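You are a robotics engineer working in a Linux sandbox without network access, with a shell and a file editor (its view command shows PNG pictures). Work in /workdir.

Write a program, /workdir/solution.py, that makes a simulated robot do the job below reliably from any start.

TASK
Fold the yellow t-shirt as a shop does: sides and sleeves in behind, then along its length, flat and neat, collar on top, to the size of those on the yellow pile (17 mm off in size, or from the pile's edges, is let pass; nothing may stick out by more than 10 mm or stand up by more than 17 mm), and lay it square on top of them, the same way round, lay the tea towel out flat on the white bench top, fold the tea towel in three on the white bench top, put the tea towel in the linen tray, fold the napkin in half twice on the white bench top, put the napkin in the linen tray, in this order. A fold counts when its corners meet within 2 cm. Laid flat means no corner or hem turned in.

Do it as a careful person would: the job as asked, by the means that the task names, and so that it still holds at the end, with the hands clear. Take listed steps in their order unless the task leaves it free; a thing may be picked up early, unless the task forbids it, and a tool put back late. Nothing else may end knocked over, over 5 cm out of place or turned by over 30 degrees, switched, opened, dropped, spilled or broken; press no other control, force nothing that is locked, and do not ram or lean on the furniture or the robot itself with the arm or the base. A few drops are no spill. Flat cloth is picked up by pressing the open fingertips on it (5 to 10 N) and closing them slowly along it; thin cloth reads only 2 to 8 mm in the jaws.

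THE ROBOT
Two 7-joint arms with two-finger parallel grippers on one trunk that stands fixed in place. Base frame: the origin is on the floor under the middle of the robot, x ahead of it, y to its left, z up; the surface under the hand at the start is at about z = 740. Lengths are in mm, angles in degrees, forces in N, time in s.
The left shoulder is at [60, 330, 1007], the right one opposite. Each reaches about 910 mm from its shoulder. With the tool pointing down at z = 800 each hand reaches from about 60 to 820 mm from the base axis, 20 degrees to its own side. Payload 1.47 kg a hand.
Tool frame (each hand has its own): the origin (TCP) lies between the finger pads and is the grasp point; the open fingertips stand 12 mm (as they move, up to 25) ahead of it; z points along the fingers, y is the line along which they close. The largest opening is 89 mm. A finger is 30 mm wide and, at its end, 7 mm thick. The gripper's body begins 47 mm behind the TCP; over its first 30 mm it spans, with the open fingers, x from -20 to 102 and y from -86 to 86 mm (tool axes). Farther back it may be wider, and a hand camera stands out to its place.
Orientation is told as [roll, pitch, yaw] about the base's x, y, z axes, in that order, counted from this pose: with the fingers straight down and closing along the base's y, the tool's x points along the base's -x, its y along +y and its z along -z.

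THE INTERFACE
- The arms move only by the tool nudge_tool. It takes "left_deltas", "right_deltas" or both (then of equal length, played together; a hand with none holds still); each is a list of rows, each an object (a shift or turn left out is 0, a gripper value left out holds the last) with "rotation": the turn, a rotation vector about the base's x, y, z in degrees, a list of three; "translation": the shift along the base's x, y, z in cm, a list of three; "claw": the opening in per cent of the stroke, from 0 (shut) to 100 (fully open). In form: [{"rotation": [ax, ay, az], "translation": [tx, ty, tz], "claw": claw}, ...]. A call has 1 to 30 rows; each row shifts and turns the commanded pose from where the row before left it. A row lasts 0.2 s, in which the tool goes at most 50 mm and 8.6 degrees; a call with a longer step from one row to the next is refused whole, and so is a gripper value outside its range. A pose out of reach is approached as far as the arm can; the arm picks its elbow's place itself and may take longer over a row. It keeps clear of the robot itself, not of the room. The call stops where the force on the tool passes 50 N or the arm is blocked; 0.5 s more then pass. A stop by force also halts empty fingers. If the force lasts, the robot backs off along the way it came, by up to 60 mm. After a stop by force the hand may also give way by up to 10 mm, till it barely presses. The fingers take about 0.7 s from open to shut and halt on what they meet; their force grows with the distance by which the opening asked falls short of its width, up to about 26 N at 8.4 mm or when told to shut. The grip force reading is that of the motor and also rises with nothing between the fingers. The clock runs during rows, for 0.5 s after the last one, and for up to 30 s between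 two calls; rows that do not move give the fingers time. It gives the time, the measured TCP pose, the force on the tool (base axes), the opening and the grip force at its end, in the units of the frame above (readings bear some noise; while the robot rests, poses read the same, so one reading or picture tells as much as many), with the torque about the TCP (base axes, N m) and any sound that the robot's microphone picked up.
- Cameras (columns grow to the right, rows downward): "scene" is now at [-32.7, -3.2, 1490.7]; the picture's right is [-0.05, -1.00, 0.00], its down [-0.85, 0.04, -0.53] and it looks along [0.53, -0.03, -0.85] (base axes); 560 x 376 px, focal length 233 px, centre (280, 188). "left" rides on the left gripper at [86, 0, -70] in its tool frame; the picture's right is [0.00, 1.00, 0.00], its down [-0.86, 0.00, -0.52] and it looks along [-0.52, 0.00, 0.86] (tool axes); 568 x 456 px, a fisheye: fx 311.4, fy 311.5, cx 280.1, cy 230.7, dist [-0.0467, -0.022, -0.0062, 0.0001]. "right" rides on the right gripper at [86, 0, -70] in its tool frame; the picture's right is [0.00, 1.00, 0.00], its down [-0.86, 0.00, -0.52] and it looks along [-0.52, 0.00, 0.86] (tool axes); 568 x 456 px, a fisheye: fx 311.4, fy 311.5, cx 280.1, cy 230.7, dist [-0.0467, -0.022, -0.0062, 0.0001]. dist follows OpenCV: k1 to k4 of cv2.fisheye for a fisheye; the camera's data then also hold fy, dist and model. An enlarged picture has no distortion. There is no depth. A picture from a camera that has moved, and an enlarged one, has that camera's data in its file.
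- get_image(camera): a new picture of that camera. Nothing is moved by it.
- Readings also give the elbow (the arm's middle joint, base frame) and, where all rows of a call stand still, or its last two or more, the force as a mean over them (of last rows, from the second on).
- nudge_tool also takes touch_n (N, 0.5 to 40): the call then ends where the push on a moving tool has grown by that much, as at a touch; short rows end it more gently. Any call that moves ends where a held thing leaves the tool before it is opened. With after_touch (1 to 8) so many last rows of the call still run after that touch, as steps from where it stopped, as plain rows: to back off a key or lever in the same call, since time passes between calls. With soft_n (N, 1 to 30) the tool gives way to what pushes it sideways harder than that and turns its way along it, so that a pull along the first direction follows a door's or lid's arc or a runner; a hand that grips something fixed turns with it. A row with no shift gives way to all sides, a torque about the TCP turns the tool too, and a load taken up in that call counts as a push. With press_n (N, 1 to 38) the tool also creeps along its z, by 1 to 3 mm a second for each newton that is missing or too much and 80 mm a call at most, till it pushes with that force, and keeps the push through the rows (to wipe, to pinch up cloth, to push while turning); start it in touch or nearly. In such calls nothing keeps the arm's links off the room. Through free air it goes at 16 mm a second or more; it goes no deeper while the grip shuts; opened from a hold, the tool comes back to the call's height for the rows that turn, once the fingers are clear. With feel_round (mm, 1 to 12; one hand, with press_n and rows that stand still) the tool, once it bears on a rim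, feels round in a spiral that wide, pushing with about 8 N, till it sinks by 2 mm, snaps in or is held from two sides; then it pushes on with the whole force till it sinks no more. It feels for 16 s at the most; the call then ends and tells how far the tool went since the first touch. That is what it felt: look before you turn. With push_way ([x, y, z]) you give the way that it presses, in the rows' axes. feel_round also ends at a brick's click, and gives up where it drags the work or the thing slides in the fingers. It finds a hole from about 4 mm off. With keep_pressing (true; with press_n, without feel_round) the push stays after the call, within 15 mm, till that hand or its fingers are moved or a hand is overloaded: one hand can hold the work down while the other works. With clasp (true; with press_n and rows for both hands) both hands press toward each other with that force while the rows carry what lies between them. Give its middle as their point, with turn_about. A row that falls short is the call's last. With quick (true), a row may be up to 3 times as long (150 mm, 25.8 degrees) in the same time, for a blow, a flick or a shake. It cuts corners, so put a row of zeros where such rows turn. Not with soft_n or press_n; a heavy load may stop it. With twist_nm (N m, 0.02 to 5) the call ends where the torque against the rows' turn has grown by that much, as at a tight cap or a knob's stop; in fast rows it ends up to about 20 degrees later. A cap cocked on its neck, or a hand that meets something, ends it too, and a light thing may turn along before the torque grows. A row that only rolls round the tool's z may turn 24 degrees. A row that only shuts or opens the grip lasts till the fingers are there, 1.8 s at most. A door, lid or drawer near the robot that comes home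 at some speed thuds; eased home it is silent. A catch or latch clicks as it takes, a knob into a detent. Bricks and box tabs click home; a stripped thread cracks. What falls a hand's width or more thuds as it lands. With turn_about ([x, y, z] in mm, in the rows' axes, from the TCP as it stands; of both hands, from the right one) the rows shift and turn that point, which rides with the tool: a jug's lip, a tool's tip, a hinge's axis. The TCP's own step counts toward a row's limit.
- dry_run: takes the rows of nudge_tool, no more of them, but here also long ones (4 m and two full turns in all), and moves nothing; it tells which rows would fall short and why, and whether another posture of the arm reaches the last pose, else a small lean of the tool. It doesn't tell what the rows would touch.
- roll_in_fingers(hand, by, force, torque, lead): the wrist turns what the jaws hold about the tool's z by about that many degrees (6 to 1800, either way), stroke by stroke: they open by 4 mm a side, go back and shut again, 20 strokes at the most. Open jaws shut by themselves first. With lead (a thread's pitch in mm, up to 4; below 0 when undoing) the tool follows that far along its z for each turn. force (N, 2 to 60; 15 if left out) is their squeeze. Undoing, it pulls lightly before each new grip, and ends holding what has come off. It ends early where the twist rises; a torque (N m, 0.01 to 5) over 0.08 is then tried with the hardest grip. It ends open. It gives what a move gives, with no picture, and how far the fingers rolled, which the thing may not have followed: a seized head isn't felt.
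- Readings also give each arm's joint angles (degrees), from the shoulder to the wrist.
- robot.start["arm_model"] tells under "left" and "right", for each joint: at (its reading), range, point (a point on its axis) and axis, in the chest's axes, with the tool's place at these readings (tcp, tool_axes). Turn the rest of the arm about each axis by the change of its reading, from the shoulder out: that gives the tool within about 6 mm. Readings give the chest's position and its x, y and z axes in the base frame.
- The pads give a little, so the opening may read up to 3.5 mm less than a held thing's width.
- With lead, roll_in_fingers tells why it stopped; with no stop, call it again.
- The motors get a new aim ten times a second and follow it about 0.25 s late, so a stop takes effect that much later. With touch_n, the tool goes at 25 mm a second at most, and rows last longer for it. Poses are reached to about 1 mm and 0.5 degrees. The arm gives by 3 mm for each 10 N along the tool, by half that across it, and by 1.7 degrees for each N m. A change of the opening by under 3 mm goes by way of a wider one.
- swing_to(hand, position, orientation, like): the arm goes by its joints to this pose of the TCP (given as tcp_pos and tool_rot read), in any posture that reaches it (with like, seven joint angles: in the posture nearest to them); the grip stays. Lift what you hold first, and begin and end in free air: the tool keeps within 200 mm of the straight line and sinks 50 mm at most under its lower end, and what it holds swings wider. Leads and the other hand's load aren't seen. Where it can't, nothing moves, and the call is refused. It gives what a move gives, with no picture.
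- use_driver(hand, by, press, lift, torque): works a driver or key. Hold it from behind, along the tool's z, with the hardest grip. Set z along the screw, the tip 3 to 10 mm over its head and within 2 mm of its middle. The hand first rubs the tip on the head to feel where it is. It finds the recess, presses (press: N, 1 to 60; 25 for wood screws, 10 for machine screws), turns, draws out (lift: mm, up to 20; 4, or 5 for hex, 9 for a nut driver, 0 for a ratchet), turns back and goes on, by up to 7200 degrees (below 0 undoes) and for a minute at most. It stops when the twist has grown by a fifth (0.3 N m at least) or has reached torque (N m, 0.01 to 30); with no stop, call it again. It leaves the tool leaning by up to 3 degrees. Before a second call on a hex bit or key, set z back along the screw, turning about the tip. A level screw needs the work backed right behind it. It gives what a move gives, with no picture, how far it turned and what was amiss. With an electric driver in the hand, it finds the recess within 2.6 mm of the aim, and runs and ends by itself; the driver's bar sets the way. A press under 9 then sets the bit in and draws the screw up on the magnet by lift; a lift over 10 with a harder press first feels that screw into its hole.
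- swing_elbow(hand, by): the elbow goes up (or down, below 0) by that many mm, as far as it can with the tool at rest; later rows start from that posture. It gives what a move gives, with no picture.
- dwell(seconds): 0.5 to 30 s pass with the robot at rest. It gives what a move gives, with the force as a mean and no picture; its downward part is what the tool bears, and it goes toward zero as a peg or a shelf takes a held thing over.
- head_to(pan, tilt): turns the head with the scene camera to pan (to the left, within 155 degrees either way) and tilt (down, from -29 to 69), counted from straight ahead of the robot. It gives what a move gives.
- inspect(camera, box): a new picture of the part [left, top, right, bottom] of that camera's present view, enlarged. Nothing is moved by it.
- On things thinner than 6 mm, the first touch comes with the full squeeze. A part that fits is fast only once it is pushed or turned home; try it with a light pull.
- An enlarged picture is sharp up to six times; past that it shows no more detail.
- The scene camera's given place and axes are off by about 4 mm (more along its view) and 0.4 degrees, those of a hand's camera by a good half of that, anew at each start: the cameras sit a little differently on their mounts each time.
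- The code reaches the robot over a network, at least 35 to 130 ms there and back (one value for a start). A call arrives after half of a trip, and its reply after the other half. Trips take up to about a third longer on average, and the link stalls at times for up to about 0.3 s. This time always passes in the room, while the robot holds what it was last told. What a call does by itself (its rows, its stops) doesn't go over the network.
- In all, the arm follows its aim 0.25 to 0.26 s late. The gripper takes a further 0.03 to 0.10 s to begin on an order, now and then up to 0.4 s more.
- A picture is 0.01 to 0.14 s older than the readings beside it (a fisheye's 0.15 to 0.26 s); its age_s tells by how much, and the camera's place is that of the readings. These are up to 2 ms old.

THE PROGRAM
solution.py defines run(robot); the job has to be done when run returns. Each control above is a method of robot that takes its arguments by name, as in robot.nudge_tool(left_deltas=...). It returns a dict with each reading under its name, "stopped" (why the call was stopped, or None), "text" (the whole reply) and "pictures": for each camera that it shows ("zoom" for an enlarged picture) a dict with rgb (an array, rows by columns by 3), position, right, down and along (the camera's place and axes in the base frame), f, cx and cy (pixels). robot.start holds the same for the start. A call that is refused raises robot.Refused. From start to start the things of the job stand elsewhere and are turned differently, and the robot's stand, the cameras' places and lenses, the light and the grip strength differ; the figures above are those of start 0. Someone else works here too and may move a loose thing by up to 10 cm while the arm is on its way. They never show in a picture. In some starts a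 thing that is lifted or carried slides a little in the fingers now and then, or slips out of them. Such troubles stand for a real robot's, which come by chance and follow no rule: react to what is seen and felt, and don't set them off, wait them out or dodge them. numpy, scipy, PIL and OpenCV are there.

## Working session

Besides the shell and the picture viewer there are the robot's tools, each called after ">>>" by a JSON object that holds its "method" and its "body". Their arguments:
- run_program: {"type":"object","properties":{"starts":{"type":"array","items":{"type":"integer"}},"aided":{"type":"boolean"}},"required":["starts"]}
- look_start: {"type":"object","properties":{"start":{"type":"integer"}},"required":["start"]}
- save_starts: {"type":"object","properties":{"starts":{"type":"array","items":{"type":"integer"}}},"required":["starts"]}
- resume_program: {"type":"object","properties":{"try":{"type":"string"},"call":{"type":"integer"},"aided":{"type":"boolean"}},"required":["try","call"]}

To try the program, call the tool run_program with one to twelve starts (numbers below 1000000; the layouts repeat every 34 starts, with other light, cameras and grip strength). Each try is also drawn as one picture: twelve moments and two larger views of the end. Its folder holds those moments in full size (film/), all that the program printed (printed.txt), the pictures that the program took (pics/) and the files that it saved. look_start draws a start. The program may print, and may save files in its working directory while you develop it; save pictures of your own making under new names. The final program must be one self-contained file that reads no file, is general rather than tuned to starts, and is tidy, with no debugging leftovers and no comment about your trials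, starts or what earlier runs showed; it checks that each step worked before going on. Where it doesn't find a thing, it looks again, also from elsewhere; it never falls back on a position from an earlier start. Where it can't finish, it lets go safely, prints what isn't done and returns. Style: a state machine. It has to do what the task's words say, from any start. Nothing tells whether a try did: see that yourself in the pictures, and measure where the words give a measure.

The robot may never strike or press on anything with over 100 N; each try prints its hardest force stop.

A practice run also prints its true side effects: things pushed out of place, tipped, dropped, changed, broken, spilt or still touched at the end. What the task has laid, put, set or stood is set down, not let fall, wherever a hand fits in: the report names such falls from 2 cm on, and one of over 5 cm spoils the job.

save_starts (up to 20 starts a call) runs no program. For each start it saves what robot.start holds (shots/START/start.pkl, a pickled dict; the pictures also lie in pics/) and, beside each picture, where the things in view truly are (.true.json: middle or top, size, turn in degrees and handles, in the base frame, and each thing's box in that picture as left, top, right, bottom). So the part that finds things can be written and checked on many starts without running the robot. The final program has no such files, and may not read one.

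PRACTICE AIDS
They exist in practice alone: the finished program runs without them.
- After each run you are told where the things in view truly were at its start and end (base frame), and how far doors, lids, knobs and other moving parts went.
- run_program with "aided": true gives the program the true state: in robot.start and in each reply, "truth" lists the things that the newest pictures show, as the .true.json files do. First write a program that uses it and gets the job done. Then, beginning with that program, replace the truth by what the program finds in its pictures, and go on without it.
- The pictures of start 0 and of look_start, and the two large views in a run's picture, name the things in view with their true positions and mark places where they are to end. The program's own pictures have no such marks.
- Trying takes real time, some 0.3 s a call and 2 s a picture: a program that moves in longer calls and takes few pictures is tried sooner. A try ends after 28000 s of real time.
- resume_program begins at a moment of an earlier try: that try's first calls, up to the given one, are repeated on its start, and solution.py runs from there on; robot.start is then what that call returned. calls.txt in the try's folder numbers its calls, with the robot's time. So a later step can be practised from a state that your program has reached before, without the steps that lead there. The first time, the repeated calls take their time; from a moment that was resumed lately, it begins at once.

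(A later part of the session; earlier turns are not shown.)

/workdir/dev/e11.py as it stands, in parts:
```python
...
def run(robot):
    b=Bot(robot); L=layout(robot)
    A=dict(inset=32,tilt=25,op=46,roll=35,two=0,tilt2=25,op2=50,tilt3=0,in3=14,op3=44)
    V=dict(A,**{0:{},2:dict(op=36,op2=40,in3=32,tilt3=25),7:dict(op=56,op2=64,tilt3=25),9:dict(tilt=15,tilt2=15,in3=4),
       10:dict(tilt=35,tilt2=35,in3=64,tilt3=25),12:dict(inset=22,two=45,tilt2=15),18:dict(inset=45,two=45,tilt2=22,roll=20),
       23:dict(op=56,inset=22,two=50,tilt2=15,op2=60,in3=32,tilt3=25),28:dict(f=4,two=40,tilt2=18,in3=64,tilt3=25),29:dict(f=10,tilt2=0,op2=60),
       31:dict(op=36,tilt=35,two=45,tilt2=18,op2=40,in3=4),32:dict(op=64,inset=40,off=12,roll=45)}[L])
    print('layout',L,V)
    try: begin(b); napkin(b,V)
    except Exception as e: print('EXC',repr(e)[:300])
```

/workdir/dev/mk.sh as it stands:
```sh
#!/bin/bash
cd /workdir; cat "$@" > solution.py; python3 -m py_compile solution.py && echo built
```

>>> {"method": "run_program", "body": {"starts": [0,2,7,9,10,12,18,23,28,29,31,32], "aided": true}}

```text
start 0: the simulator could not run this start; take another

start 2: the simulator could not run this start; take another

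start 7: the simulator could not run this start; take another

start 9: the simulator could not run this start; take another

start 10: the simulator could not run this start; take another

start 12: the simulator could not run this start; take another

start 18: the simulator could not run this start; take another

start 23: the simulator could not run this start; take another

start 28: the simulator could not run this start; take another

start 29: the simulator could not run this start; take another

start 31: the simulator could not run this start; take another

start 32: the simulator could not run this start; take another
```

```bash
cd /workdir; cat runs/013_*/log.txt | grep -v "^    [lr] \|^{\|^\[.*\(closing\|pinched\|touch\|slid\)" | cut -c1-200 | grep -v "## start\|## slid" | sed 's/d01.*//; s/, 74[0-9]\]/]/g'
```

```text
layout 0 {'inset': 32, 'tilt': 25, 'op': 46, 'roll': 35, 'two': 0, 'tilt2': 25, 'op2': 50, 'tilt3': 0, 'in3': 14, 'op3': 44}
     l [ 499.9  480.  1030.3] [  0.2  -0.1 179.9] F [ 0.9 -0.5 -0.3] w 88.9 0.0 q [-26  -3   6 109   0  73 -19]
     r [477.2 122.8 767.2] [ -0.7   0.3 180. ] F [0.5 1.1 4.2] w 8.2 2.6 q [47 42  0 92  0 46 47]
     l [ 499.9  480.  1030.3] [  0.2  -0.1 179.9] F [ 0.4  0.5 -0.9] w 88.9 0.0 q [-26  -3   6 109   0  73 -19]
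     r [476.9 122.1 767.6] [ -0.7   0.1 179.9] F [-0.4 -0.3  2.7] w 4.1 18.0 q [47 42  0 92  0 46 47]
     l [ 500.3  480.1 1030.3] [  0.2  -0.1 179.9] F [-0.5  0.  -0.4] w 88.9 0.1 q [-26  -3   6 109   0  73 -19]
     r [ 388.4 -344.7  753.3] [  0.   0. 107.] F [ 0.4 -0.2  1.8] w 88.8 0.7 q [-72   7  66 157 -19  21  84]
layout 10 {'inset': 32, 'tilt': 35, 'op': 46, 'roll': 35, 'two': 0, 'tilt2': 35, 'op2': 50, 'tilt3': 25, 'in3': 64, 'op3': 44}
     l [ 499.5  480.  1029.9] [  0.    0.1 179.8] F [-0.1 -0.3 -0.4] w 88.9 0.1 q [-26  -3   7 110   0  73 -19]
     r [476.6  73.3 767.3] [ -0.1   0.6 180. ] F [ 1.  -0.1  6.5] w 8.6 2.2 q [ 44  36   1 102  -1  42  45]
     l [ 499.6  480.  1029.8] [  0.    0.1 179.8] F [-0.1 -0.6  0. ] w 88.9 0.1 q [-26  -3   7 110   0  73 -19]
     r [476.6  72.6 767.8] [  0.1   0.4 179.9] F [0.  0.  3.9] w 3.3 27.9 q [ 44  36   1 102  -1  42  45]
layout 12 {'inset': 22, 'tilt': 25, 'op': 46, 'roll': 35, 'two': 45, 'tilt2': 15, 'op2': 50, 'tilt3': 0, 'in3': 14, 'op3': 44}
     l [ 499.8  480.2 1030.7] [   0.2    0.1 -179.9] F [-0.3  0.3  0.3] w 89.0 0.2 q [-25  -3   6 110   0  73 -19]
     r [477.2  70.  767.3] [ -0.2   0.2 179.6] F [ 1.4 -0.1  5.9] w 10.1 1.8 q [ 43  36   1 102  -1  42  45]
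     l [ 499.9  480.2 1030.7] [   0.2    0.1 -179.9] F [-0.4 -0.3 -0.3] w 89.0 0.0 q [-25  -3   6 110   0  73 -19]
     r [476.3  69.6 767.6] [   0.1    0.1 -179.9] F [0.6 0.6 3.1] w 3.6 27.9 q [ 43  36   1 102  -1  42  44]
layout 18 {'inset': 45, 'tilt': 25, 'op': 46, 'roll': 20, 'two': 45, 'tilt2': 22, 'op2': 50, 'tilt3': 0, 'in3': 14, 'op3': 44}
     l [ 500.   480.2 1029.7] [   0.    0. -180.] F [-0.2 -0.4  0.6] w 88.7 0.0 q [-12  -3  -6 110   0  73 -19]
     r [476.8  71.9 767.4] [  -0.1    0.2 -180. ] F [0.2 0.3 6.4] w 10.3 2.5 q [ 44  36   0 102   0  42  44]
     l [ 500.   480.1 1029.7] [   0.    0. -180.] F [-0.1 -0.8  0.2] w 88.7 0.1 q [-12  -3  -6 110   0  73 -19]
     r [475.3  71.  767.4] [  0.    0.2 180. ] F [-0.8 -0.4  3.9] w 4.2 27.1 q [ 44  36   0 102  -1  42  44]
layout 2 {'inset': 32, 'tilt': 25, 'op': 36, 'roll': 35, 'two': 0, 'tilt2': 25, 'op2': 40, 'tilt3': 25, 'in3': 32, 'op3': 44}
     l [ 499.7  479.6 1029.9] [   0.1   -0.1 -179.9] F [0.  0.6 0. ] w 88.9 0.1 q [-28  -3   9 110   0  73 -19]
     r [476.8  72.2 767.4] [ -0.4   0.4 179.9] F [ 0.9 -0.1  6.5] w 8.8 2.7 q [ 43  36   1 102  -1  42  45]
     l [ 499.8  479.6 1029.9] [   0.1   -0.1 -179.9] F [-0.1 -0.3 -0.5] w 88.9 0.1 q [-28  -3   9 110   0  73 -19]
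     r [476.8  71.9 767.5] [  0.    0.  179.9] F [ 1.  -0.2  3.2] w 4.0 17.7 q [ 43  36   1 102  -1  43  45]
layout 23 {'inset': 22, 'tilt': 25, 'op': 56, 'roll': 35, 'two': 50, 'tilt2': 15, 'op2': 60, 'tilt3': 25, 'in3': 32, 'op3': 44}
     l [ 500.   480.2 1030.1] [   0.     0.1 -180. ] F [-0.3  0.1  0. ] w 88.5 0.0 q [-26  -3   7 110   0  73 -19]
     r [480.3  70.2 767.5] [  -0.4    0.3 -180. ] F [0.2 0.5 6.6] w 9.5 1.4 q [ 42  36   1 102  -1  42  44]
     l [ 500.1  480.3 1030.1] [   0.     0.1 -179.9] F [ 0.1  0.5 -0.3] w 88.5 0.1 q [-26  -3   7 110   0  73 -19]
     r [479.1  69.9 767.7] [  -0.3    0.3 -180. ] F [0.  0.2 1.5] w 3.9 28.3 q [ 42  36   1 102  -1  42  44]
layout 28 {'inset': 32, 'tilt': 25, 'op': 46, 'roll': 35, 'two': 40, 'tilt2': 18, 'op2': 50, 'tilt3': 25, 'in3': 64, 'op3': 44, 'f': 4}
     l [ 499.7  480.  1030.1] [   0.     0.2 -179.9] F [ 0.3 -0.7 -0.4] w 88.8 0.1 q [-33  -3  14 110   1  73 -19]
     r [479.   70.8 767.2] [ -0.6   0.2 179.7] F [0.5 0.1 6. ] w 6.4 1.5 q [ 43  36   1 102  -1  42  44]
     l [ 499.8  480.  1030.1] [   0.     0.2 -179.9] F [ 0.8  0.  -0.3] w 88.8 0.0 q [-33  -3  14 110   1  73 -19]
     r [478.3  70.5 767.4] [ -0.7   0.3 179.7] F [0.6 0.4 3.3] w 4.1 27.3 q [ 43  36   1 102   0  42  44]
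layout 29 {'inset': 32, 'tilt': 25, 'op': 46, 'roll': 35, 'two': 0, 'tilt2': 0, 'op2': 60, 'tilt3': 0, 'in3': 14, 'op3': 44, 'f': 10}
     l [ 500.2  479.9 1030.2] [  -0.2    0.1 -179.8] F [-0.3 -0.1 -0.8] w 88.8 0.1 q [-34  -3  15 110   1  73 -19]
     r [477.8  71.9 767.7] [ -0.1   0.4 179.7] F [-0.2 -0.3  5.5] w 9.2 2.3 q [ 43  36   1 102  -1  42  45]
     l [ 500.3  479.8 1030.2] [  -0.2    0.1 -179.8] F [ 0.  -0.4  0.4] w 88.8 0.1 q [-34  -3  15 110   1  73 -19]
     r [476.7  70.4 767.5] [ -0.2   0.2 179.9] F [ 0.5 -0.2  2.5] w 4.0 28.3 q [ 43  36   1 102  -1  42  45]
layout 31 {'inset': 32, 'tilt': 35, 'op': 36, 'roll': 35, 'two': 45, 'tilt2': 18, 'op2': 40, 'tilt3': 0, 'in3': 4, 'op3': 44}
     l [ 499.7  479.9 1029.6] [   0.     0.1 -180. ] F [-0.3 -0.1 -0.3] w 88.8 0.2 q [-25  -3   6 110   0  73 -19]
     r [577.9  69.2 767.3] [ -0.2  -0.1 179.9] F [-1.  -0.9  6.5] w 8.3 2.9 q [37 50  1 77  0 53 38]
     l [ 499.8  480.  1029.5] [   0.     0.1 -180. ] F [ 0.6 -0.1  0.4] w 88.8 0.0 q [-25  -3   6 110   0  73 -19]
     r [577.3  68.6 767.2] [ -0.3   0.  179.9] F [0.1 0.5 2.3] w 3.9 20.0 q [37 49  1 78  0 53 38]
layout 32 {'inset': 40, 'tilt': 25, 'op': 64, 'roll': 45, 'two': 0, 'tilt2': 25, 'op2': 50, 'tilt3': 0, 'in3': 14, 'op3': 44, 'off': 12}
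     l [ 499.6  480.3 1030.1] [   0.1    0.  -179.8] F [-0.2 -0.1  0.1] w 88.8 0.1 q [-24  -3   5 110   0  73 -19]
     r [527.   73.1 767.4] [  0.2   0.3 179.9] F [0.9 0.9 5. ] w 9.7 2.1 q [40 42  1 90 -2 47 42]
     l [ 499.6  480.3 1030. ] [   0.1    0.  -179.8] F [0.3 0.8 0.2] w 88.8 0.0 q [-24  -3   5 110   0  73 -19]
     r [526.4  71.7 767.6] [ -0.2   0.1 179.8] F [0.1 0.1 2.8] w 4.2 27.7 q [40 42  1 91 -1 47 42]
layout 7 {'inset': 32, 'tilt': 25, 'op': 56, 'roll': 35, 'two': 0, 'tilt2': 25, 'op2': 64, 'tilt3': 25, 'in3': 14, 'op3': 44}
     l [ 499.8  480.  1029.9] [  -0.3   -0.1 -179.9] F [ 0.2 -0.7 -0.5] w 88.9 0.0 q [-16  -3  -3 110   0  73 -18]
     r [477.1  71.8 767.3] [ -0.2   0.4 179.9] F [ 0.3 -0.2  5.5] w 9.1 2.5 q [ 43  36   1 102  -1  42  45]
     l [ 499.9  480.  1029.9] [  -0.3   -0.1 -180. ] F [ 0.4 -0.3  0. ] w 88.9 0.0 q [-16  -3  -3 110   0  73 -18]
     r [476.3  71.  767.3] [ -0.2   0.2 179.9] F [1.8 0.2 3.1] w 3.9 28.1 q [ 43  36   2 102  -1  42  45]
layout 9 {'inset': 32, 'tilt': 15, 'op': 46, 'roll': 35, 'two': 0, 'tilt2': 15, 'op2': 50, 'tilt3': 0, 'in3': 4, 'op3': 44}
     l [ 499.6  479.7 1030.3] [  0.    0.  179.8] F [-0.4 -0.2 -0.1] w 88.5 0.1 q [-23  -3   4 110   0  73 -19]
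     r [474.4  73.1 767.4] [ -0.1  -0.1 179.6] F [ 0.3 -1.   5.9] w 8.8 2.1 q [ 42  36   2 102  -1  42  45]
     l [ 499.7  479.8 1030.2] [  0.    0.  179.8] F [ 0.2 -0.2 -1. ] w 88.5 0.1 q [-23  -3   4 110   0  73 -19]
     r [473.5  71.7 767.8] [ -0.2  -0.1 179.6] F [0.7 0.6 2. ] w 3.8 16.1 q [ 42  35   2 102  -1  42  45]
```

```bash
cd /workdir; ls -la --time-style=full-iso runs/013_start0 runs/013_start2; tail -3 runs/013_start0/calls.txt runs/013_start2/calls.txt runs/013_start31/calls.txt; cat runs/013_start2/printed.txt | tail; uptime; df -h /workdir /tmp | cat; free -m; du -sh runs pics shots view; for d in runs/013_*; do ls -l --time-style=full-iso $d/log.txt | cut -c30-; done
```

```text
runs/013_start0:
total 40
drwxr-xr-x   4 agent agent  4096 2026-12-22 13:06:11.487107816 +0000 .
drwxr-xr-x 101 agent agent  4096 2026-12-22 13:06:53.063109336 +0000 ..
drwxr-xr-x   2 agent agent  4096 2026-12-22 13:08:16.920771928 +0000 .link
-rw-r--r--   1 agent agent  1512 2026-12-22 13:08:16.915112400 +0000 log.txt
drwxr-xr-x   2 agent agent  4096 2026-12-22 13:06:19.975779229 +0000 pics
-rw-r--r--   1 agent agent     0 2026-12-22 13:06:11.183107805 +0000 printed.txt
-rw-r--r--   1 agent agent 19521 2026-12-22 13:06:10.694714762 +0000 solution.py

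runs/013_start2:
total 40
drwxr-xr-x   4 agent agent  4096 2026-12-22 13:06:49.355109200 +0000 .
drwxr-xr-x 101 agent agent  4096 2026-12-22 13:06:53.063109336 +0000 ..
drwxr-xr-x   2 agent agent  4096 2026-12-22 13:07:38.327831409 +0000 .link
-rw-r--r--   1 agent agent  1121 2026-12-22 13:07:38.323110990 +0000 log.txt
drwxr-xr-x   2 agent agent  4096 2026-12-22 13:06:58.437181956 +0000 pics
-rw-r--r--   1 agent agent     0 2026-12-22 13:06:49.102073083 +0000 printed.txt
-rw-r--r--   1 agent agent 19521 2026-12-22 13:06:48.603293462 +0000 solution.py
 13:10:41 up 49 min,  0 users,  load average: 0.00, 0.01, 0.00
Filesystem      Size  Used Avail Use% Mounted on
/dev/vda        252G  1.8G   80G   3% /
/dev/vda        252G  1.8G   80G   3% /
               total        used        free      shared  buff/cache   available
Mem:            3984         258        3822          13          56        3726
Swap:              0           0           0
314M	runs
4.0K	pics
102M	shots
16M	view
 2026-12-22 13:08:16.915112400 +0000 runs/013_start0/log.txt
 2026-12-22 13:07:01.827109656 +0000 runs/013_start10/log.txt
 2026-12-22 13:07:45.305475163 +0000 runs/013_start12/log.txt
 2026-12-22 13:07:05.339109784 +0000 runs/013_start18/log.txt
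 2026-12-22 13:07:38.323110990 +0000 runs/013_start2/log.txt
 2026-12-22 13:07:03.752438960 +0000 runs/013_start23/log.txt
 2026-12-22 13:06:52.980073752 +0000 runs/013_start28/log.txt
 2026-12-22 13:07:38.019110979 +0000 runs/013_start29/log.txt
 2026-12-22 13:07:35.863110900 +0000 runs/013_start31/log.txt
 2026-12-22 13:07:08.319454087 +0000 runs/013_start32/log.txt
 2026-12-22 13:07:46.379111284 +0000 runs/013_start7/log.txt
 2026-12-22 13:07:33.724605353 +0000 runs/013_start9/log.txttail: option used in invalid context -- 3
```

```bash
cd /workdir; cat runs/013_start0/log.txt | cut -c1-160; ls runs/013_start0/pics
```

```text
layout 0 {'inset': 32, 'tilt': 25, 'op': 46, 'roll': 35, 'two': 0, 'tilt2': 25, 'op2': 50, 'tilt3': 0, 'in3': 14, 'op3': 44}
## start napkin 8 8 [[219, -254, 740], [298, -513, 740], [555, -432, 740], [478, -177, 740]] top 747.0 open 1.0 d01,12,23,30 [271, 269, 266, 270]
{'name': 'yellow t-shirt', 'centre': [456.0, 120.0, 742.0], 'corners': [[225.0, 287.0, 742.0], [225.0, -46.0, 742.0], [571.0, -132.0, 743.0], [571.0, 372.0, 743
[14.5 real 23] closing stop=None
     l [ 499.9  480.  1030.3] [  0.2  -0.1 179.9] F [ 0.9 -0.5 -0.3] w 88.9 0.0 q [-26  -3   6 109   0  73 -19]
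     r [477.2 122.8 767.2] [ -0.7   0.3 180. ] F [0.5 1.1 4.2] w 8.2 2.6 q [47 42  0 92  0 46 47]
[15.9 real 36] pinched stop=None
     l [ 499.9  480.  1030.3] [  0.2  -0.1 179.9] F [ 0.4  0.5 -0.9] w 88.9 0.0 q [-26  -3   6 109   0  73 -19]
     r [476.9 122.1 767.6] [ -0.7   0.1 179.9] F [-0.4 -0.3  2.7] w 4.1 18.0 q [47 42  0 92  0 46 47]
[28.7 real 125] touch stop=stopped in row 1 (right hand): the force on the tool changed by as much as was asked; the commanded pose now lies on the row's line, 
     l [ 500.3  480.1 1030.3] [  0.2  -0.1 179.9] F [-0.5  0.  -0.4] w 88.9 0.1 q [-26  -3   6 109   0  73 -19]
     r [ 388.4 -344.7  753.3] [  0.   0. 107.] F [ 0.4 -0.2  1.8] w 88.8 0.7 q [-72   7  66 157 -19  21  84]
000_left.json
000_left.png
000_right.json
000_right.png
000_scene.json
000_scene.png
005_scene.json
005_scene.png
```

```bash
cd /workdir; sed -i 's/roll=45)}\[L\])/roll=45)}.get(L,{}))/' dev/e11.py; dev/mk.sh dev/lib0.py dev/lib1.py dev/lib2.py dev/e11.py; cat > dev/log.sh <<'EOF'
#!/bin/bash
for d in $(ls -d /workdir/runs/$(printf %03d $1)_start${2:-*} | sort -V); do grep -v "^    *[lr] \[\|^{\|^\[.*\(closing\|pinched\|touch\|slid\)\|## start\|## slid" $d/log.txt | sed 's/d01.*//; s/, 74[0-9]\(\.0\)\?\]/]/g; s/\.0\b//g; s/np.float64//g; s/, /,/g' | cut -c1-${W:-170}; done
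EOF
chmod +x dev/log.sh
```

```text
built
```

>>> {"method": "run_program", "body": {"starts": [34,36,41,43,44,46,52,57,62,63,65,66], "aided": true}}

```text
start 34: the program ran to its end; ended at 118 s after 57 calls; force stops 0; side effects: none; picture: runs/014_start34/film.png
truly, at the start (base frame, mm): yellow t-shirt middle [456.0, 120.0, 742.0], its own corners (two of the hem, then the upper outer ends) [[224.0, 287.0, 742.0], [225.0, -46.0, 742.0], [571.0, -132.0, 743.0], [571.0, 373.0, 743.0]], the middle of its top edge [659.0, 120.0, 742.0], 100% lying open; tea towel middle [357.0, 483.0, 758.0], its own corners [[300.0, 550.0, 741.0], [387.0, 618.0, 752.0], [407.0, 367.0, 741.0], [280.0, 355.0, 741.0]], 28% lying open; white bench top top [565.0, 120.0, 740.0], turned 90.0 degrees; tray top [602.0, 702.0, 745.0], turned -95.0 degrees; napkin middle [388.0, -344.0, 740.0], its own corners [[219.0, -254.0, 740.0], [299.0, -512.0, 740.0], [555.0, -432.0, 740.0], [478.0, -176.0, 740.0]], 100% lying open; folded yellow t-shirt middle [632.0, -317.0, 771.0], turned -88.0 degrees; folded yellow t-shirt middle [638.0, -310.0, 750.0], turned -91.0 degrees; linen tray middle [602.0, 702.0, 755.0], turned -95.0 degrees
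truly, at the end (base frame, mm): yellow t-shirt middle [754.0, 105.0, 778.0], its own corners (two of the hem, then the upper outer ends) [[670.0, 140.0, 742.0], [658.0, 93.0, 742.0], [749.0, 42.0, 741.0], [757.0, 140.0, 741.0]], the middle of its top edge [775.0, 153.0, 758.0], 17% lying open; tea towel middle [357.0, 483.0, 758.0], its own corners [[300.0, 550.0, 741.0], [387.0, 618.0, 752.0], [407.0, 367.0, 741.0], [280.0, 355.0, 741.0]], 28% lying open; white bench top top [565.0, 120.0, 740.0], turned 90.0 degrees; tray top [602.0, 702.0, 745.0], turned -95.0 degrees; napkin middle [422.0, -32.0, 748.0], its own corners [[439.0, 50.0, 743.0], [429.0, -33.0, 740.0], [494.0, -13.0, 751.0], [471.0, -58.0, 740.0]], 16% lying open; folded yellow t-shirt middle [632.0, -315.0, 771.0], turned -89.0 degrees; linen tray middle [602.0, 702.0, 755.0], turned -95.0 degrees; folded yellow t-shirt middle [637.0, -309.0, 750.0], turned -92.0 degrees

start 36: the program ran to its end; ended at 118 s after 57 calls; force stops 0; side effects: none; picture: runs/014_start36/film.png
truly, at the start (base frame, mm): yellow t-shirt middle [456.0, 70.0, 742.0], its own corners (two of the hem, then the upper outer ends) [[224.0, 237.0, 742.0], [225.0, -96.0, 742.0], [571.0, -182.0, 743.0], [571.0, 323.0, 743.0]], the middle of its top edge [659.0, 70.0, 742.0], 100% lying open; tea towel middle [357.0, 433.0, 758.0], its own corners [[300.0, 500.0, 741.0], [387.0, 568.0, 752.0], [407.0, 317.0, 741.0], [280.0, 305.0, 741.0]], 28% lying open; white bench top top [565.0, 70.0, 740.0], turned 90.0 degrees; tray top [704.0, 574.0, 745.0], turned -97.0 degrees; napkin middle [363.0, -372.0, 740.0], its own corners [[196.0, -280.0, 740.0], [271.0, -539.0, 740.0], [530.0, -464.0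, 740.0], [455.0, -205.0, 740.0]], 100% lying open; linen tray middle [704.0, 574.0, 755.0], turned -97.0 degrees; folded yellow t-shirt middle [754.0, -271.0, 771.0], turned -101.0 degrees; folded yellow t-shirt middle [761.0, -266.0, 750.0], turned -104.0 degrees
truly, at the end (base frame, mm): yellow t-shirt middle [827.0, 49.0, 768.0], its own corners (two of the hem, then the upper outer ends) [[710.0, 88.0, 746.0], [700.0, 43.0, 742.0], [854.0, -16.0, 741.0], [827.0, 86.0, 741.0]], the middle of its top edge [858.0, 92.0, 754.0], 21% lying open; tea towel middle [357.0, 433.0, 758.0], its own corners [[300.0, 500.0, 741.0], [387.0, 568.0, 752.0], [407.0, 317.0, 741.0], [280.0, 305.0, 741.0]], 28% lying open; white bench top top [565.0, 70.0, 740.0], turned 90.0 degrees; tray top [704.0, 574.0, 745.0], turned -97.0 degrees; napkin middle [448.0, -1.0, 753.0], its own corners [[371.0, 112.0, 740.0], [451.0, 8.0, 751.0], [509.0, -128.0, 740.0], [447.0, 80.0, 741.0]], 30% lying open; linen tray middle [704.0, 574.0, 755.0], turned -97.0 degrees; folded yellow t-shirt middle [754.0, -271.0, 771.0], turned -101.0 degrees

start 41: the program ran to its end; ended at 121 s after 59 calls; force stops 0; side effects: none; picture: runs/014_start41/film.png
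truly, at the start (base frame, mm): yellow t-shirt middle [456.0, 70.0, 742.0], its own corners (two of the hem, then the upper outer ends) [[225.0, 237.0, 742.0], [225.0, -96.0, 742.0], [571.0, -182.0, 743.0], [571.0, 322.0, 743.0]], the middle of its top edge [659.0, 70.0, 742.0], 100% lying open; tea towel middle [357.0, 433.0, 758.0], its own corners [[300.0, 500.0, 741.0], [388.0, 568.0, 752.0], [407.0, 317.0, 741.0], [280.0, 305.0, 741.0]], 28% lying open; white bench top top [565.0, 70.0, 740.0], turned 90.0 degrees; tray top [726.0, 598.0, 745.0], turned 84.0 degrees; napkin middle [359.0, -361.0, 740.0], its own corners [[248.0, -206.0, 740.0], [204.0, -472.0, 740.0], [470.0, -516.0, 740.0], [514.0, -250.0, 740.0]], 100% lying open; folded yellow t-shirt middle [639.0, -356.0, 771.0], turned -81.0 degrees; folded yellow t-shirt middle [644.0, -349.0, 750.0], turned -84.0 degrees
truly, at the end (base frame, mm): yellow t-shirt middle [827.0, 44.0, 770.0], its own corners (two of the hem, then the upper outer ends) [[713.0, 95.0, 745.0], [705.0, 51.0, 742.0], [852.0, -25.0, 741.0], [835.0, 95.0, 741.0]], the middle of its top edge [866.0, 103.0, 758.0], 20% lying open; tea towel middle [357.0, 433.0, 758.0], its own corners [[300.0, 500.0, 741.0], [388.0, 568.0, 752.0], [407.0, 317.0, 741.0], [280.0, 305.0, 741.0]], 28% lying open; white bench top top [565.0, 70.0, 740.0], turned 90.0 degrees; tray top [726.0, 598.0, 745.0], turned 84.0 degrees; napkin middle [411.0, 20.0, 750.0], its own corners [[454.0, 6.0, 745.0], [415.0, -9.0, 742.0], [496.0, -50.0, 753.0], [427.0, 88.0, 769.0]], 17% lying open; folded yellow t-shirt middle [639.0, -356.0, 771.0], turned -81.0 degrees; folded yellow t-shirt middle [644.0, -349.0, 750.0], turned -84.0 degrees; linen tray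 middle [726.0, 598.0, 755.0], turned 84.0 degrees

start 43: the program ran to its end; ended at 145 s after 59 calls; force stops 0; side effects: none; picture: runs/014_start43/film.png
truly, at the start (base frame, mm): yellow t-shirt middle [456.0, 70.0, 742.0], its own corners (two of the hem, then the upper outer ends) [[225.0, 237.0, 742.0], [225.0, -96.0, 742.0], [571.0, -182.0, 743.0], [571.0, 322.0, 743.0]], the middle of its top edge [659.0, 70.0, 742.0], 100% lying open; tea towel middle [357.0, 433.0, 758.0], its own corners [[300.0, 500.0, 741.0], [388.0, 568.0, 752.0], [407.0, 317.0, 741.0], [280.0, 305.0, 741.0]], 28% lying open; white bench top top [565.0, 70.0, 740.0], turned 90.0 degrees; tray top [742.0, 691.0, 745.0], turned 101.0 degrees; napkin middle [345.0, -375.0, 740.0], its own corners [[186.0, -269.0, 740.0], [239.0, -534.0, 740.0], [504.0, -481.0, 740.0], [451.0, -216.0, 740.0]], 100% lying open; folded yellow t-shirt middle [767.0, -293.0, 771.0], turned -113.0 degrees; folded yellow t-shirt middle [774.0, -289.0, 750.0], turned -116.0 degrees
truly, at the end (base frame, mm): yellow t-shirt middle [840.0, 47.0, 776.0], its own corners (two of the hem, then the upper outer ends) [[708.0, 76.0, 742.0], [690.0, 25.0, 742.0], [867.0, -13.0, 741.0], [828.0, 57.0, 741.0]], the middle of its top edge [920.0, 46.0, 755.0], 19% lying open; tea towel middle [357.0, 433.0, 758.0], its own corners [[300.0, 500.0, 741.0], [388.0, 568.0, 752.0], [407.0, 317.0, 741.0], [280.0, 305.0, 741.0]], 28% lying open; white bench top top [565.0, 70.0, 740.0], turned 90.0 degrees; tray top [742.0, 691.0, 745.0], turned 101.0 degrees; napkin middle [459.0, -15.0, 757.0], its own corners [[441.0, -30.0, 740.0], [450.0, -80.0, 743.0], [486.0, -103.0, 748.0], [498.0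, -1.0, 740.0]], 25% lying open; linen tray middle [742.0, 691.0, 755.0], turned 101.0 degrees; folded yellow t-shirt middle [767.0, -293.0, 771.0], turned -113.0 degrees

start 44: the program ran to its end; ended at 131 s after 59 calls; force stops 1, the hardest at 50 N; side effects: none; picture: runs/014_start44/film.png
truly, at the start (base frame, mm): yellow t-shirt middle [456.0, 70.0, 742.0], its own corners (two of the hem, then the upper outer ends) [[224.0, 237.0, 742.0], [225.0, -96.0, 742.0], [571.0, -182.0, 743.0], [571.0, 323.0, 743.0]], the middle of its top edge [659.0, 70.0, 742.0], 100% lying open; tea towel middle [357.0, 433.0, 758.0], its own corners [[300.0, 500.0, 741.0], [387.0, 568.0, 752.0], [407.0, 317.0, 741.0], [280.0, 305.0, 741.0]], 28% lying open; white bench top top [565.0, 70.0, 740.0], turned 90.0 degrees; tray top [679.0, 525.0, 745.0], turned -21.0 degrees; napkin middle [334.0, -362.0, 740.0], its own corners [[187.0, -241.0, 740.0], [213.0, -509.0, 740.0], [482.0, -483.0, 740.0], [455.0, -214.0, 740.0]], 100% lying open; linen tray middle [679.0, 525.0, 755.0], turned -21.0 degrees; folded yellow t-shirt middle [709.0, -313.0, 771.0], turned -80.0 degrees
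truly, at the end (base frame, mm): yellow t-shirt middle [835.0, 42.0, 775.0], its own corners (two of the hem, then the upper outer ends) [[696.0, 80.0, 746.0], [693.0, 32.0, 742.0], [834.0, 8.0, 741.0], [817.0, 95.0, 742.0]], the middle of its top edge [884.0, -8.0, 759.0], 19% lying open; tea towel middle [357.0, 433.0, 758.0], its own corners [[300.0, 500.0, 741.0], [387.0, 568.0, 752.0], [407.0, 317.0, 741.0], [280.0, 305.0, 741.0]], 28% lying open; white bench top top [565.0, 70.0, 740.0], turned 90.0 degrees; tray top [679.0, 525.0, 745.0], turned -21.0 degrees; napkin middle [422.0, -51.0, 741.0], its own corners [[288.0, 28.0, 740.0], [315.0, -157.0, 740.0], [544.0, -149.0, 740.0], [525.0, 68.0, 740.0]], 67% lying open; linen tray middle [679.0, 525.0, 755.0], turned -21.0 degrees; folded yellow t-shirt middle [709.0, -313.0, 771.0], turned -80.0 degrees; folded yellow t-shirt middle [713.0, -306.0, 750.0], turned -82.0 degrees

start 46: the program ran to its end; ended at 115 s after 57 calls; force stops 0; side effects: none; picture: runs/014_start46/film.png
truly, at the start (base frame, mm): yellow t-shirt middle [456.0, 70.0, 742.0], its own corners (two of the hem, then the upper outer ends) [[225.0, 237.0, 742.0], [225.0, -96.0, 742.0], [571.0, -182.0, 743.0], [571.0, 322.0, 743.0]], the middle of its top edge [659.0, 70.0, 742.0], 100% lying open; tea towel middle [357.0, 433.0, 758.0], its own corners [[300.0, 500.0, 741.0], [388.0, 568.0, 752.0], [407.0, 317.0, 741.0], [280.0, 305.0, 741.0]], 28% lying open; white bench top top [565.0, 70.0, 740.0], turned 90.0 degrees; tray top [727.0, 635.0, 745.0], turned -5.0 degrees; napkin middle [365.0, -383.0, 740.0], its own corners [[220.0, -259.0, 740.0], [241.0, -528.0, 740.0], [510.0, -507.0, 740.0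], [489.0, -238.0, 740.0]], 100% lying open; folded yellow t-shirt middle [730.0, -322.0, 771.0], turned -57.0 degrees
truly, at the end (base frame, mm): yellow t-shirt middle [834.0, 33.0, 767.0], its own corners (two of the hem, then the upper outer ends) [[712.0, 87.0, 745.0], [697.0, 14.0, 742.0], [841.0, 7.0, 741.0], [860.0, 111.0, 741.0]], the middle of its top edge [857.0, -18.0, 753.0], 21% lying open; tea towel middle [357.0, 433.0, 758.0], its own corners [[300.0, 500.0, 741.0], [388.0, 568.0, 752.0], [407.0, 317.0, 741.0], [280.0, 305.0, 741.0]], 28% lying open; white bench top top [565.0, 70.0, 740.0], turned 90.0 degrees; tray top [727.0, 635.0, 745.0], turned -5.0 degrees; napkin middle [432.0, 12.0, 750.0], its own corners [[501.0, 61.0, 740.0], [464.0, -34.0, 740.0], [418.0, -22.0, 777.0], [464.0, 37.0, 775.0]], 17% lying open; linen tray middle [727.0, 635.0, 755.0], turned -5.0 degrees; folded yellow t-shirt middle [730.0, -322.0, 771.0], turned -57.0 degrees; folded yellow t-shirt middle [731.0, -314.0, 750.0], turned -59.0 degrees

start 52: the program ran to its end; ended at 116 s after 57 calls; force stops 0; side effects: none; picture: runs/014_start52/film.png
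truly, at the start (base frame, mm): yellow t-shirt middle [456.0, 70.0, 742.0], its own corners (two of the hem, then the upper outer ends) [[224.0, 237.0, 742.0], [225.0, -96.0, 742.0], [571.0, -182.0, 743.0], [571.0, 323.0, 743.0]], the middle of its top edge [659.0, 70.0, 742.0], 100% lying open; tea towel middle [357.0, 433.0, 758.0], its own corners [[300.0, 500.0, 741.0], [387.0, 568.0, 752.0], [407.0, 317.0, 741.0], [280.0, 305.0, 741.0]], 28% lying open; white bench top top [565.0, 70.0, 740.0], turned 90.0 degrees; tray top [827.0, 401.0, 745.0], turned 88.0 degrees; napkin middle [399.0, -359.0, 740.0], its own corners [[246.0, -245.0, 740.0], [285.0, -512.0, 740.0], [552.0, -473.0, 740.0], [513.0, -206.0, 740.0]], 100% lying open; folded yellow t-shirt middle [767.0, -300.0, 771.0], turned -115.0 degrees
truly, at the end (base frame, mm): yellow t-shirt middle [822.0, 48.0, 770.0], its own corners (two of the hem, then the upper outer ends) [[705.0, 73.0, 742.0], [701.0, 23.0, 742.0], [825.0, 30.0, 741.0], [863.0, 103.0, 741.0]], the middle of its top edge [903.0, 13.0, 775.0], 19% lying open; tea towel middle [357.0, 433.0, 758.0], its own corners [[300.0, 500.0, 741.0], [387.0, 568.0, 752.0], [407.0, 317.0, 741.0], [280.0, 305.0, 741.0]], 28% lying open; white bench top top [565.0, 70.0, 740.0], turned 90.0 degrees; tray top [827.0, 401.0, 745.0], turned 88.0 degrees; napkin middle [436.0, 14.0, 751.0], its own corners [[410.0, 121.0, 741.0], [482.0, 2.0, 740.0], [540.0, -3.0, 740.0], [418.0, 87.0, 759.0]], 29% lying open; folded yellow t-shirt middle [767.0, -300.0, 771.0], turned -115.0 degrees

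start 57: the program ran to its end; ended at 143 s after 59 calls; force stops 0; side effects: none; picture: runs/014_start57/film.png
truly, at the start (base frame, mm): yellow t-shirt middle [456.0, 70.0, 742.0], its own corners (two of the hem, then the upper outer ends) [[224.0, 237.0, 742.0], [225.0, -96.0, 742.0], [571.0, -182.0, 743.0], [571.0, 323.0, 743.0]], the middle of its top edge [659.0, 70.0, 742.0], 100% lying open; tea towel middle [357.0, 433.0, 758.0], its own corners [[300.0, 500.0, 741.0], [387.0, 568.0, 752.0], [407.0, 317.0, 741.0], [280.0, 305.0, 741.0]], 28% lying open; white bench top top [565.0, 70.0, 740.0], turned 90.0 degrees; tray top [743.0, 610.0, 745.0], turned -86.0 degrees; napkin middle [367.0, -362.0, 740.0], its own corners [[225.0, -234.0, 740.0], [240.0, -504.0, 740.0], [509.0, -489.0, 740.0], [495.0, -220.0, 740.0]], 100% lying open; linen tray middle [743.0, 610.0, 755.0], turned -86.0 degrees; folded yellow t-shirt middle [733.0, -270.0, 771.0], turned -97.0 degrees; folded yellow t-shirt middle [739.0, -265.0, 750.0], turned -100.0 degrees
truly, at the end (base frame, mm): yellow t-shirt middle [837.0, 44.0, 775.0], its own corners (two of the hem, then the upper outer ends) [[711.0, 91.0, 743.0], [705.0, -17.0, 743.0], [844.0, 3.0, 741.0], [825.0, 92.0, 741.0]], the middle of its top edge [877.0, -6.0, 758.0], 20% lying open; tea towel middle [357.0, 433.0, 758.0], its own corners [[300.0, 500.0, 741.0], [387.0, 568.0, 752.0], [407.0, 317.0, 741.0], [280.0, 305.0, 741.0]], 28% lying open; white bench top top [565.0, 70.0, 740.0], turned 90.0 degrees; tray top [743.0, 610.0, 745.0], turned -86.0 degrees; napkin middle [429.0, -43.0, 741.0], its own corners [[310.0, 44.0, 750.0], [298.0, -120.0, 740.0], [560.0, -135.0,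 743.0], [546.0, 48.0, 740.0]], 66% lying open; linen tray middle [743.0, 610.0, 755.0], turned -86.0 degrees; folded yellow t-shirt middle [733.0, -270.0, 771.0], turned -97.0 degrees

start 62: the program did not end by itself; ended at 113 s after 50 calls; force stops 0; side effects: the physics blew up; picture: runs/014_start62/film.png
truly, at the start (base frame, mm): yellow t-shirt middle [456.0, 70.0, 742.0], its own corners (two of the hem, then the upper outer ends) [[224.0, 237.0, 742.0], [225.0, -96.0, 742.0], [571.0, -182.0, 743.0], [571.0, 323.0, 743.0]], the middle of its top edge [659.0, 70.0, 742.0], 100% lying open; tea towel middle [357.0, 433.0, 758.0], its own corners [[300.0, 500.0, 741.0], [387.0, 568.0, 752.0], [407.0, 317.0, 741.0], [280.0, 305.0, 741.0]], 28% lying open; white bench top top [565.0, 70.0, 740.0], turned 90.0 degrees; tray top [731.0, 579.0, 745.0], turned -32.0 degrees; napkin middle [370.0, -380.0, 740.0], its own corners [[279.0, -212.0, 740.0], [202.0, -471.0, 740.0], [461.0, -548.0, 740.0], [538.0, -289.0, 740.0]], 100% lying open; linen tray middle [731.0, 579.0, 755.0], turned -32.0 degrees

start 63: the program ran to its end; ended at 129 s after 59 calls; force stops 0; side effects: none; picture: runs/014_start63/film.png
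truly, at the start (base frame, mm): yellow t-shirt middle [456.0, 70.0, 742.0], its own corners (two of the hem, then the upper outer ends) [[225.0, 237.0, 742.0], [225.0, -96.0, 742.0], [571.0, -182.0, 743.0], [571.0, 322.0, 743.0]], the middle of its top edge [659.0, 70.0, 742.0], 100% lying open; tea towel middle [357.0, 433.0, 758.0], its own corners [[300.0, 500.0, 741.0], [388.0, 568.0, 752.0], [407.0, 317.0, 741.0], [280.0, 305.0, 741.0]], 28% lying open; white bench top top [565.0, 70.0, 740.0], turned 90.0 degrees; tray top [774.0, 616.0, 745.0], turned -75.0 degrees; napkin middle [385.0, -369.0, 740.0], its own corners [[231.0, -256.0, 740.0], [272.0, -523.0, 740.0], [539.0, -482.0, 740.0], [498.0, -215.0, 740.0]], 100% lying open; folded yellow t-shirt middle [653.0, -318.0, 771.0], turned -84.0 degrees; folded yellow t-shirt middle [658.0, -311.0, 750.0], turned -87.0 degrees
truly, at the end (base frame, mm): yellow t-shirt middle [820.0, 56.0, 771.0], its own corners (two of the hem, then the upper outer ends) [[704.0, 80.0, 744.0], [701.0, 14.0, 742.0], [869.0, -8.0, 741.0], [822.0, 58.0, 741.0]], the middle of its top edge [891.0, 44.0, 776.0], 21% lying open; tea towel middle [357.0, 433.0, 758.0], its own corners [[300.0, 500.0, 741.0], [388.0, 568.0, 752.0], [407.0, 317.0, 741.0], [280.0, 305.0, 741.0]], 28% lying open; white bench top top [565.0, 70.0, 740.0], turned 90.0 degrees; tray top [774.0, 616.0, 745.0], turned -75.0 degrees; napkin middle [411.0, 6.0, 748.0], its own corners [[450.0, -58.0, 740.0], [406.0, -38.0, 740.0], [434.0, -76.0, 740.0], [449.0, -61.0, 740.0]], 17% lying open; folded yellow t-shirt middle [653.0, -318.0, 771.0], turned -84.0 degrees; folded yellow t-shirt middle [658.0, -311.0, 750.0], turned -87.0 degrees; linen tray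 middle [774.0, 616.0, 755.0], turned -75.0 degrees

start 65: the program ran to its end; ended at 120 s after 57 calls; force stops 0; side effects: none; picture: runs/014_start65/film.png
truly, at the start (base frame, mm): yellow t-shirt middle [556.0, 70.0, 742.0], its own corners (two of the hem, then the upper outer ends) [[324.0, 237.0, 742.0], [325.0, -96.0, 742.0], [671.0, -182.0, 743.0], [671.0, 323.0, 743.0]], the middle of its top edge [759.0, 70.0, 742.0], 100% lying open; tea towel middle [457.0, 433.0, 758.0], its own corners [[400.0, 500.0, 741.0], [487.0, 568.0, 752.0], [507.0, 317.0, 741.0], [380.0, 305.0, 741.0]], 28% lying open; white bench top top [665.0, 70.0, 740.0], turned 90.0 degrees; tray top [713.0, 528.0, 745.0], turned -99.0 degrees; napkin middle [474.0, -366.0, 740.0], its own corners [[374.0, -203.0, 740.0], [311.0, -466.0, 740.0], [574.0, -529.0, 740.0], [637.0, -266.0, 740.0]], 100% lying open; linen tray middle [713.0, 528.0, 755.0], turned -99.0 degrees
truly, at the end (base frame, mm): yellow t-shirt middle [833.0, 50.0, 767.0], its own corners (two of the hem, then the upper outer ends) [[710.0, 90.0, 746.0], [701.0, 46.0, 742.0], [829.0, -8.0, 741.0], [845.0, 66.0, 741.0]], the middle of its top edge [860.0, 83.0, 755.0], 22% lying open; tea towel middle [457.0, 433.0, 758.0], its own corners [[400.0, 500.0, 741.0], [487.0, 568.0, 752.0], [507.0, 317.0, 741.0], [380.0, 305.0, 741.0]], 28% lying open; white bench top top [665.0, 70.0, 740.0], turned 90.0 degrees; tray top [713.0, 528.0, 745.0], turned -99.0 degrees; napkin middle [430.0, -17.0, 754.0], its own corners [[423.0, 119.0, 753.0], [424.0, -70.0, 771.0], [463.0, -151.0, 747.0], [476.0, 53.0, 742.0]], 29% lying open; linen tray middle [713.0, 528.0, 755.0], turned -99.0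 degrees

start 66: the program ran to its end; ended at 125 s after 59 calls; force stops 0; side effects: none; picture: runs/014_start66/film.png
truly, at the start (base frame, mm): yellow t-shirt middle [506.0, 70.0, 742.0], its own corners (two of the hem, then the upper outer ends) [[274.0, 237.0, 742.0], [275.0, -96.0, 742.0], [621.0, -182.0, 743.0], [621.0, 323.0, 743.0]], the middle of its top edge [709.0, 70.0, 742.0], 100% lying open; tea towel middle [407.0, 433.0, 758.0], its own corners [[350.0, 500.0, 741.0], [437.0, 568.0, 752.0], [457.0, 317.0, 741.0], [330.0, 305.0, 741.0]], 28% lying open; white bench top top [615.0, 70.0, 740.0], turned 90.0 degrees; tray top [766.0, 603.0, 745.0], turned 135.0 degrees; napkin middle [422.0, -372.0, 740.0], its own corners [[322.0, -209.0, 740.0], [260.0, -472.0, 740.0], [523.0, -534.0, 740.0], [585.0, -271.0, 740.0]], 100% lying open; folded yellow t-shirt middle [721.0, -355.0, 771.0], turned -82.0 degrees; folded yellow t-shirt middle [726.0, -348.0, 750.0], turned -85.0 degrees
truly, at the end (base frame, mm): yellow t-shirt middle [830.0, 45.0, 766.0], its own corners (two of the hem, then the upper outer ends) [[704.0, 87.0, 744.0], [695.0, 46.0, 742.0], [842.0, 25.0, 741.0], [875.0, 101.0, 741.0]], the middle of its top edge [930.0, 25.0, 775.0], 20% lying open; tea towel middle [407.0, 433.0, 758.0], its own corners [[350.0, 500.0, 741.0], [437.0, 568.0, 752.0], [457.0, 317.0, 741.0], [330.0, 305.0, 741.0]], 28% lying open; white bench top top [615.0, 70.0, 740.0], turned 90.0 degrees; tray top [766.0, 603.0, 745.0], turned 135.0 degrees; napkin middle [410.0, -7.0, 750.0], its own corners [[425.0, 94.0, 740.0], [462.0, -30.0, 740.0], [506.0, -13.0, 781.0], [424.0, 87.0, 748.0]], 25% lying open; folded yellow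 t-shirt middle [721.0, -355.0, 771.0], turned -82.0 degrees; folded yellow t-shirt middle [726.0, -348.0, 750.0], turned -85.0 degrees; linen tray middle [766.0, 603.0, 755.0], turned 135.0 degrees
```

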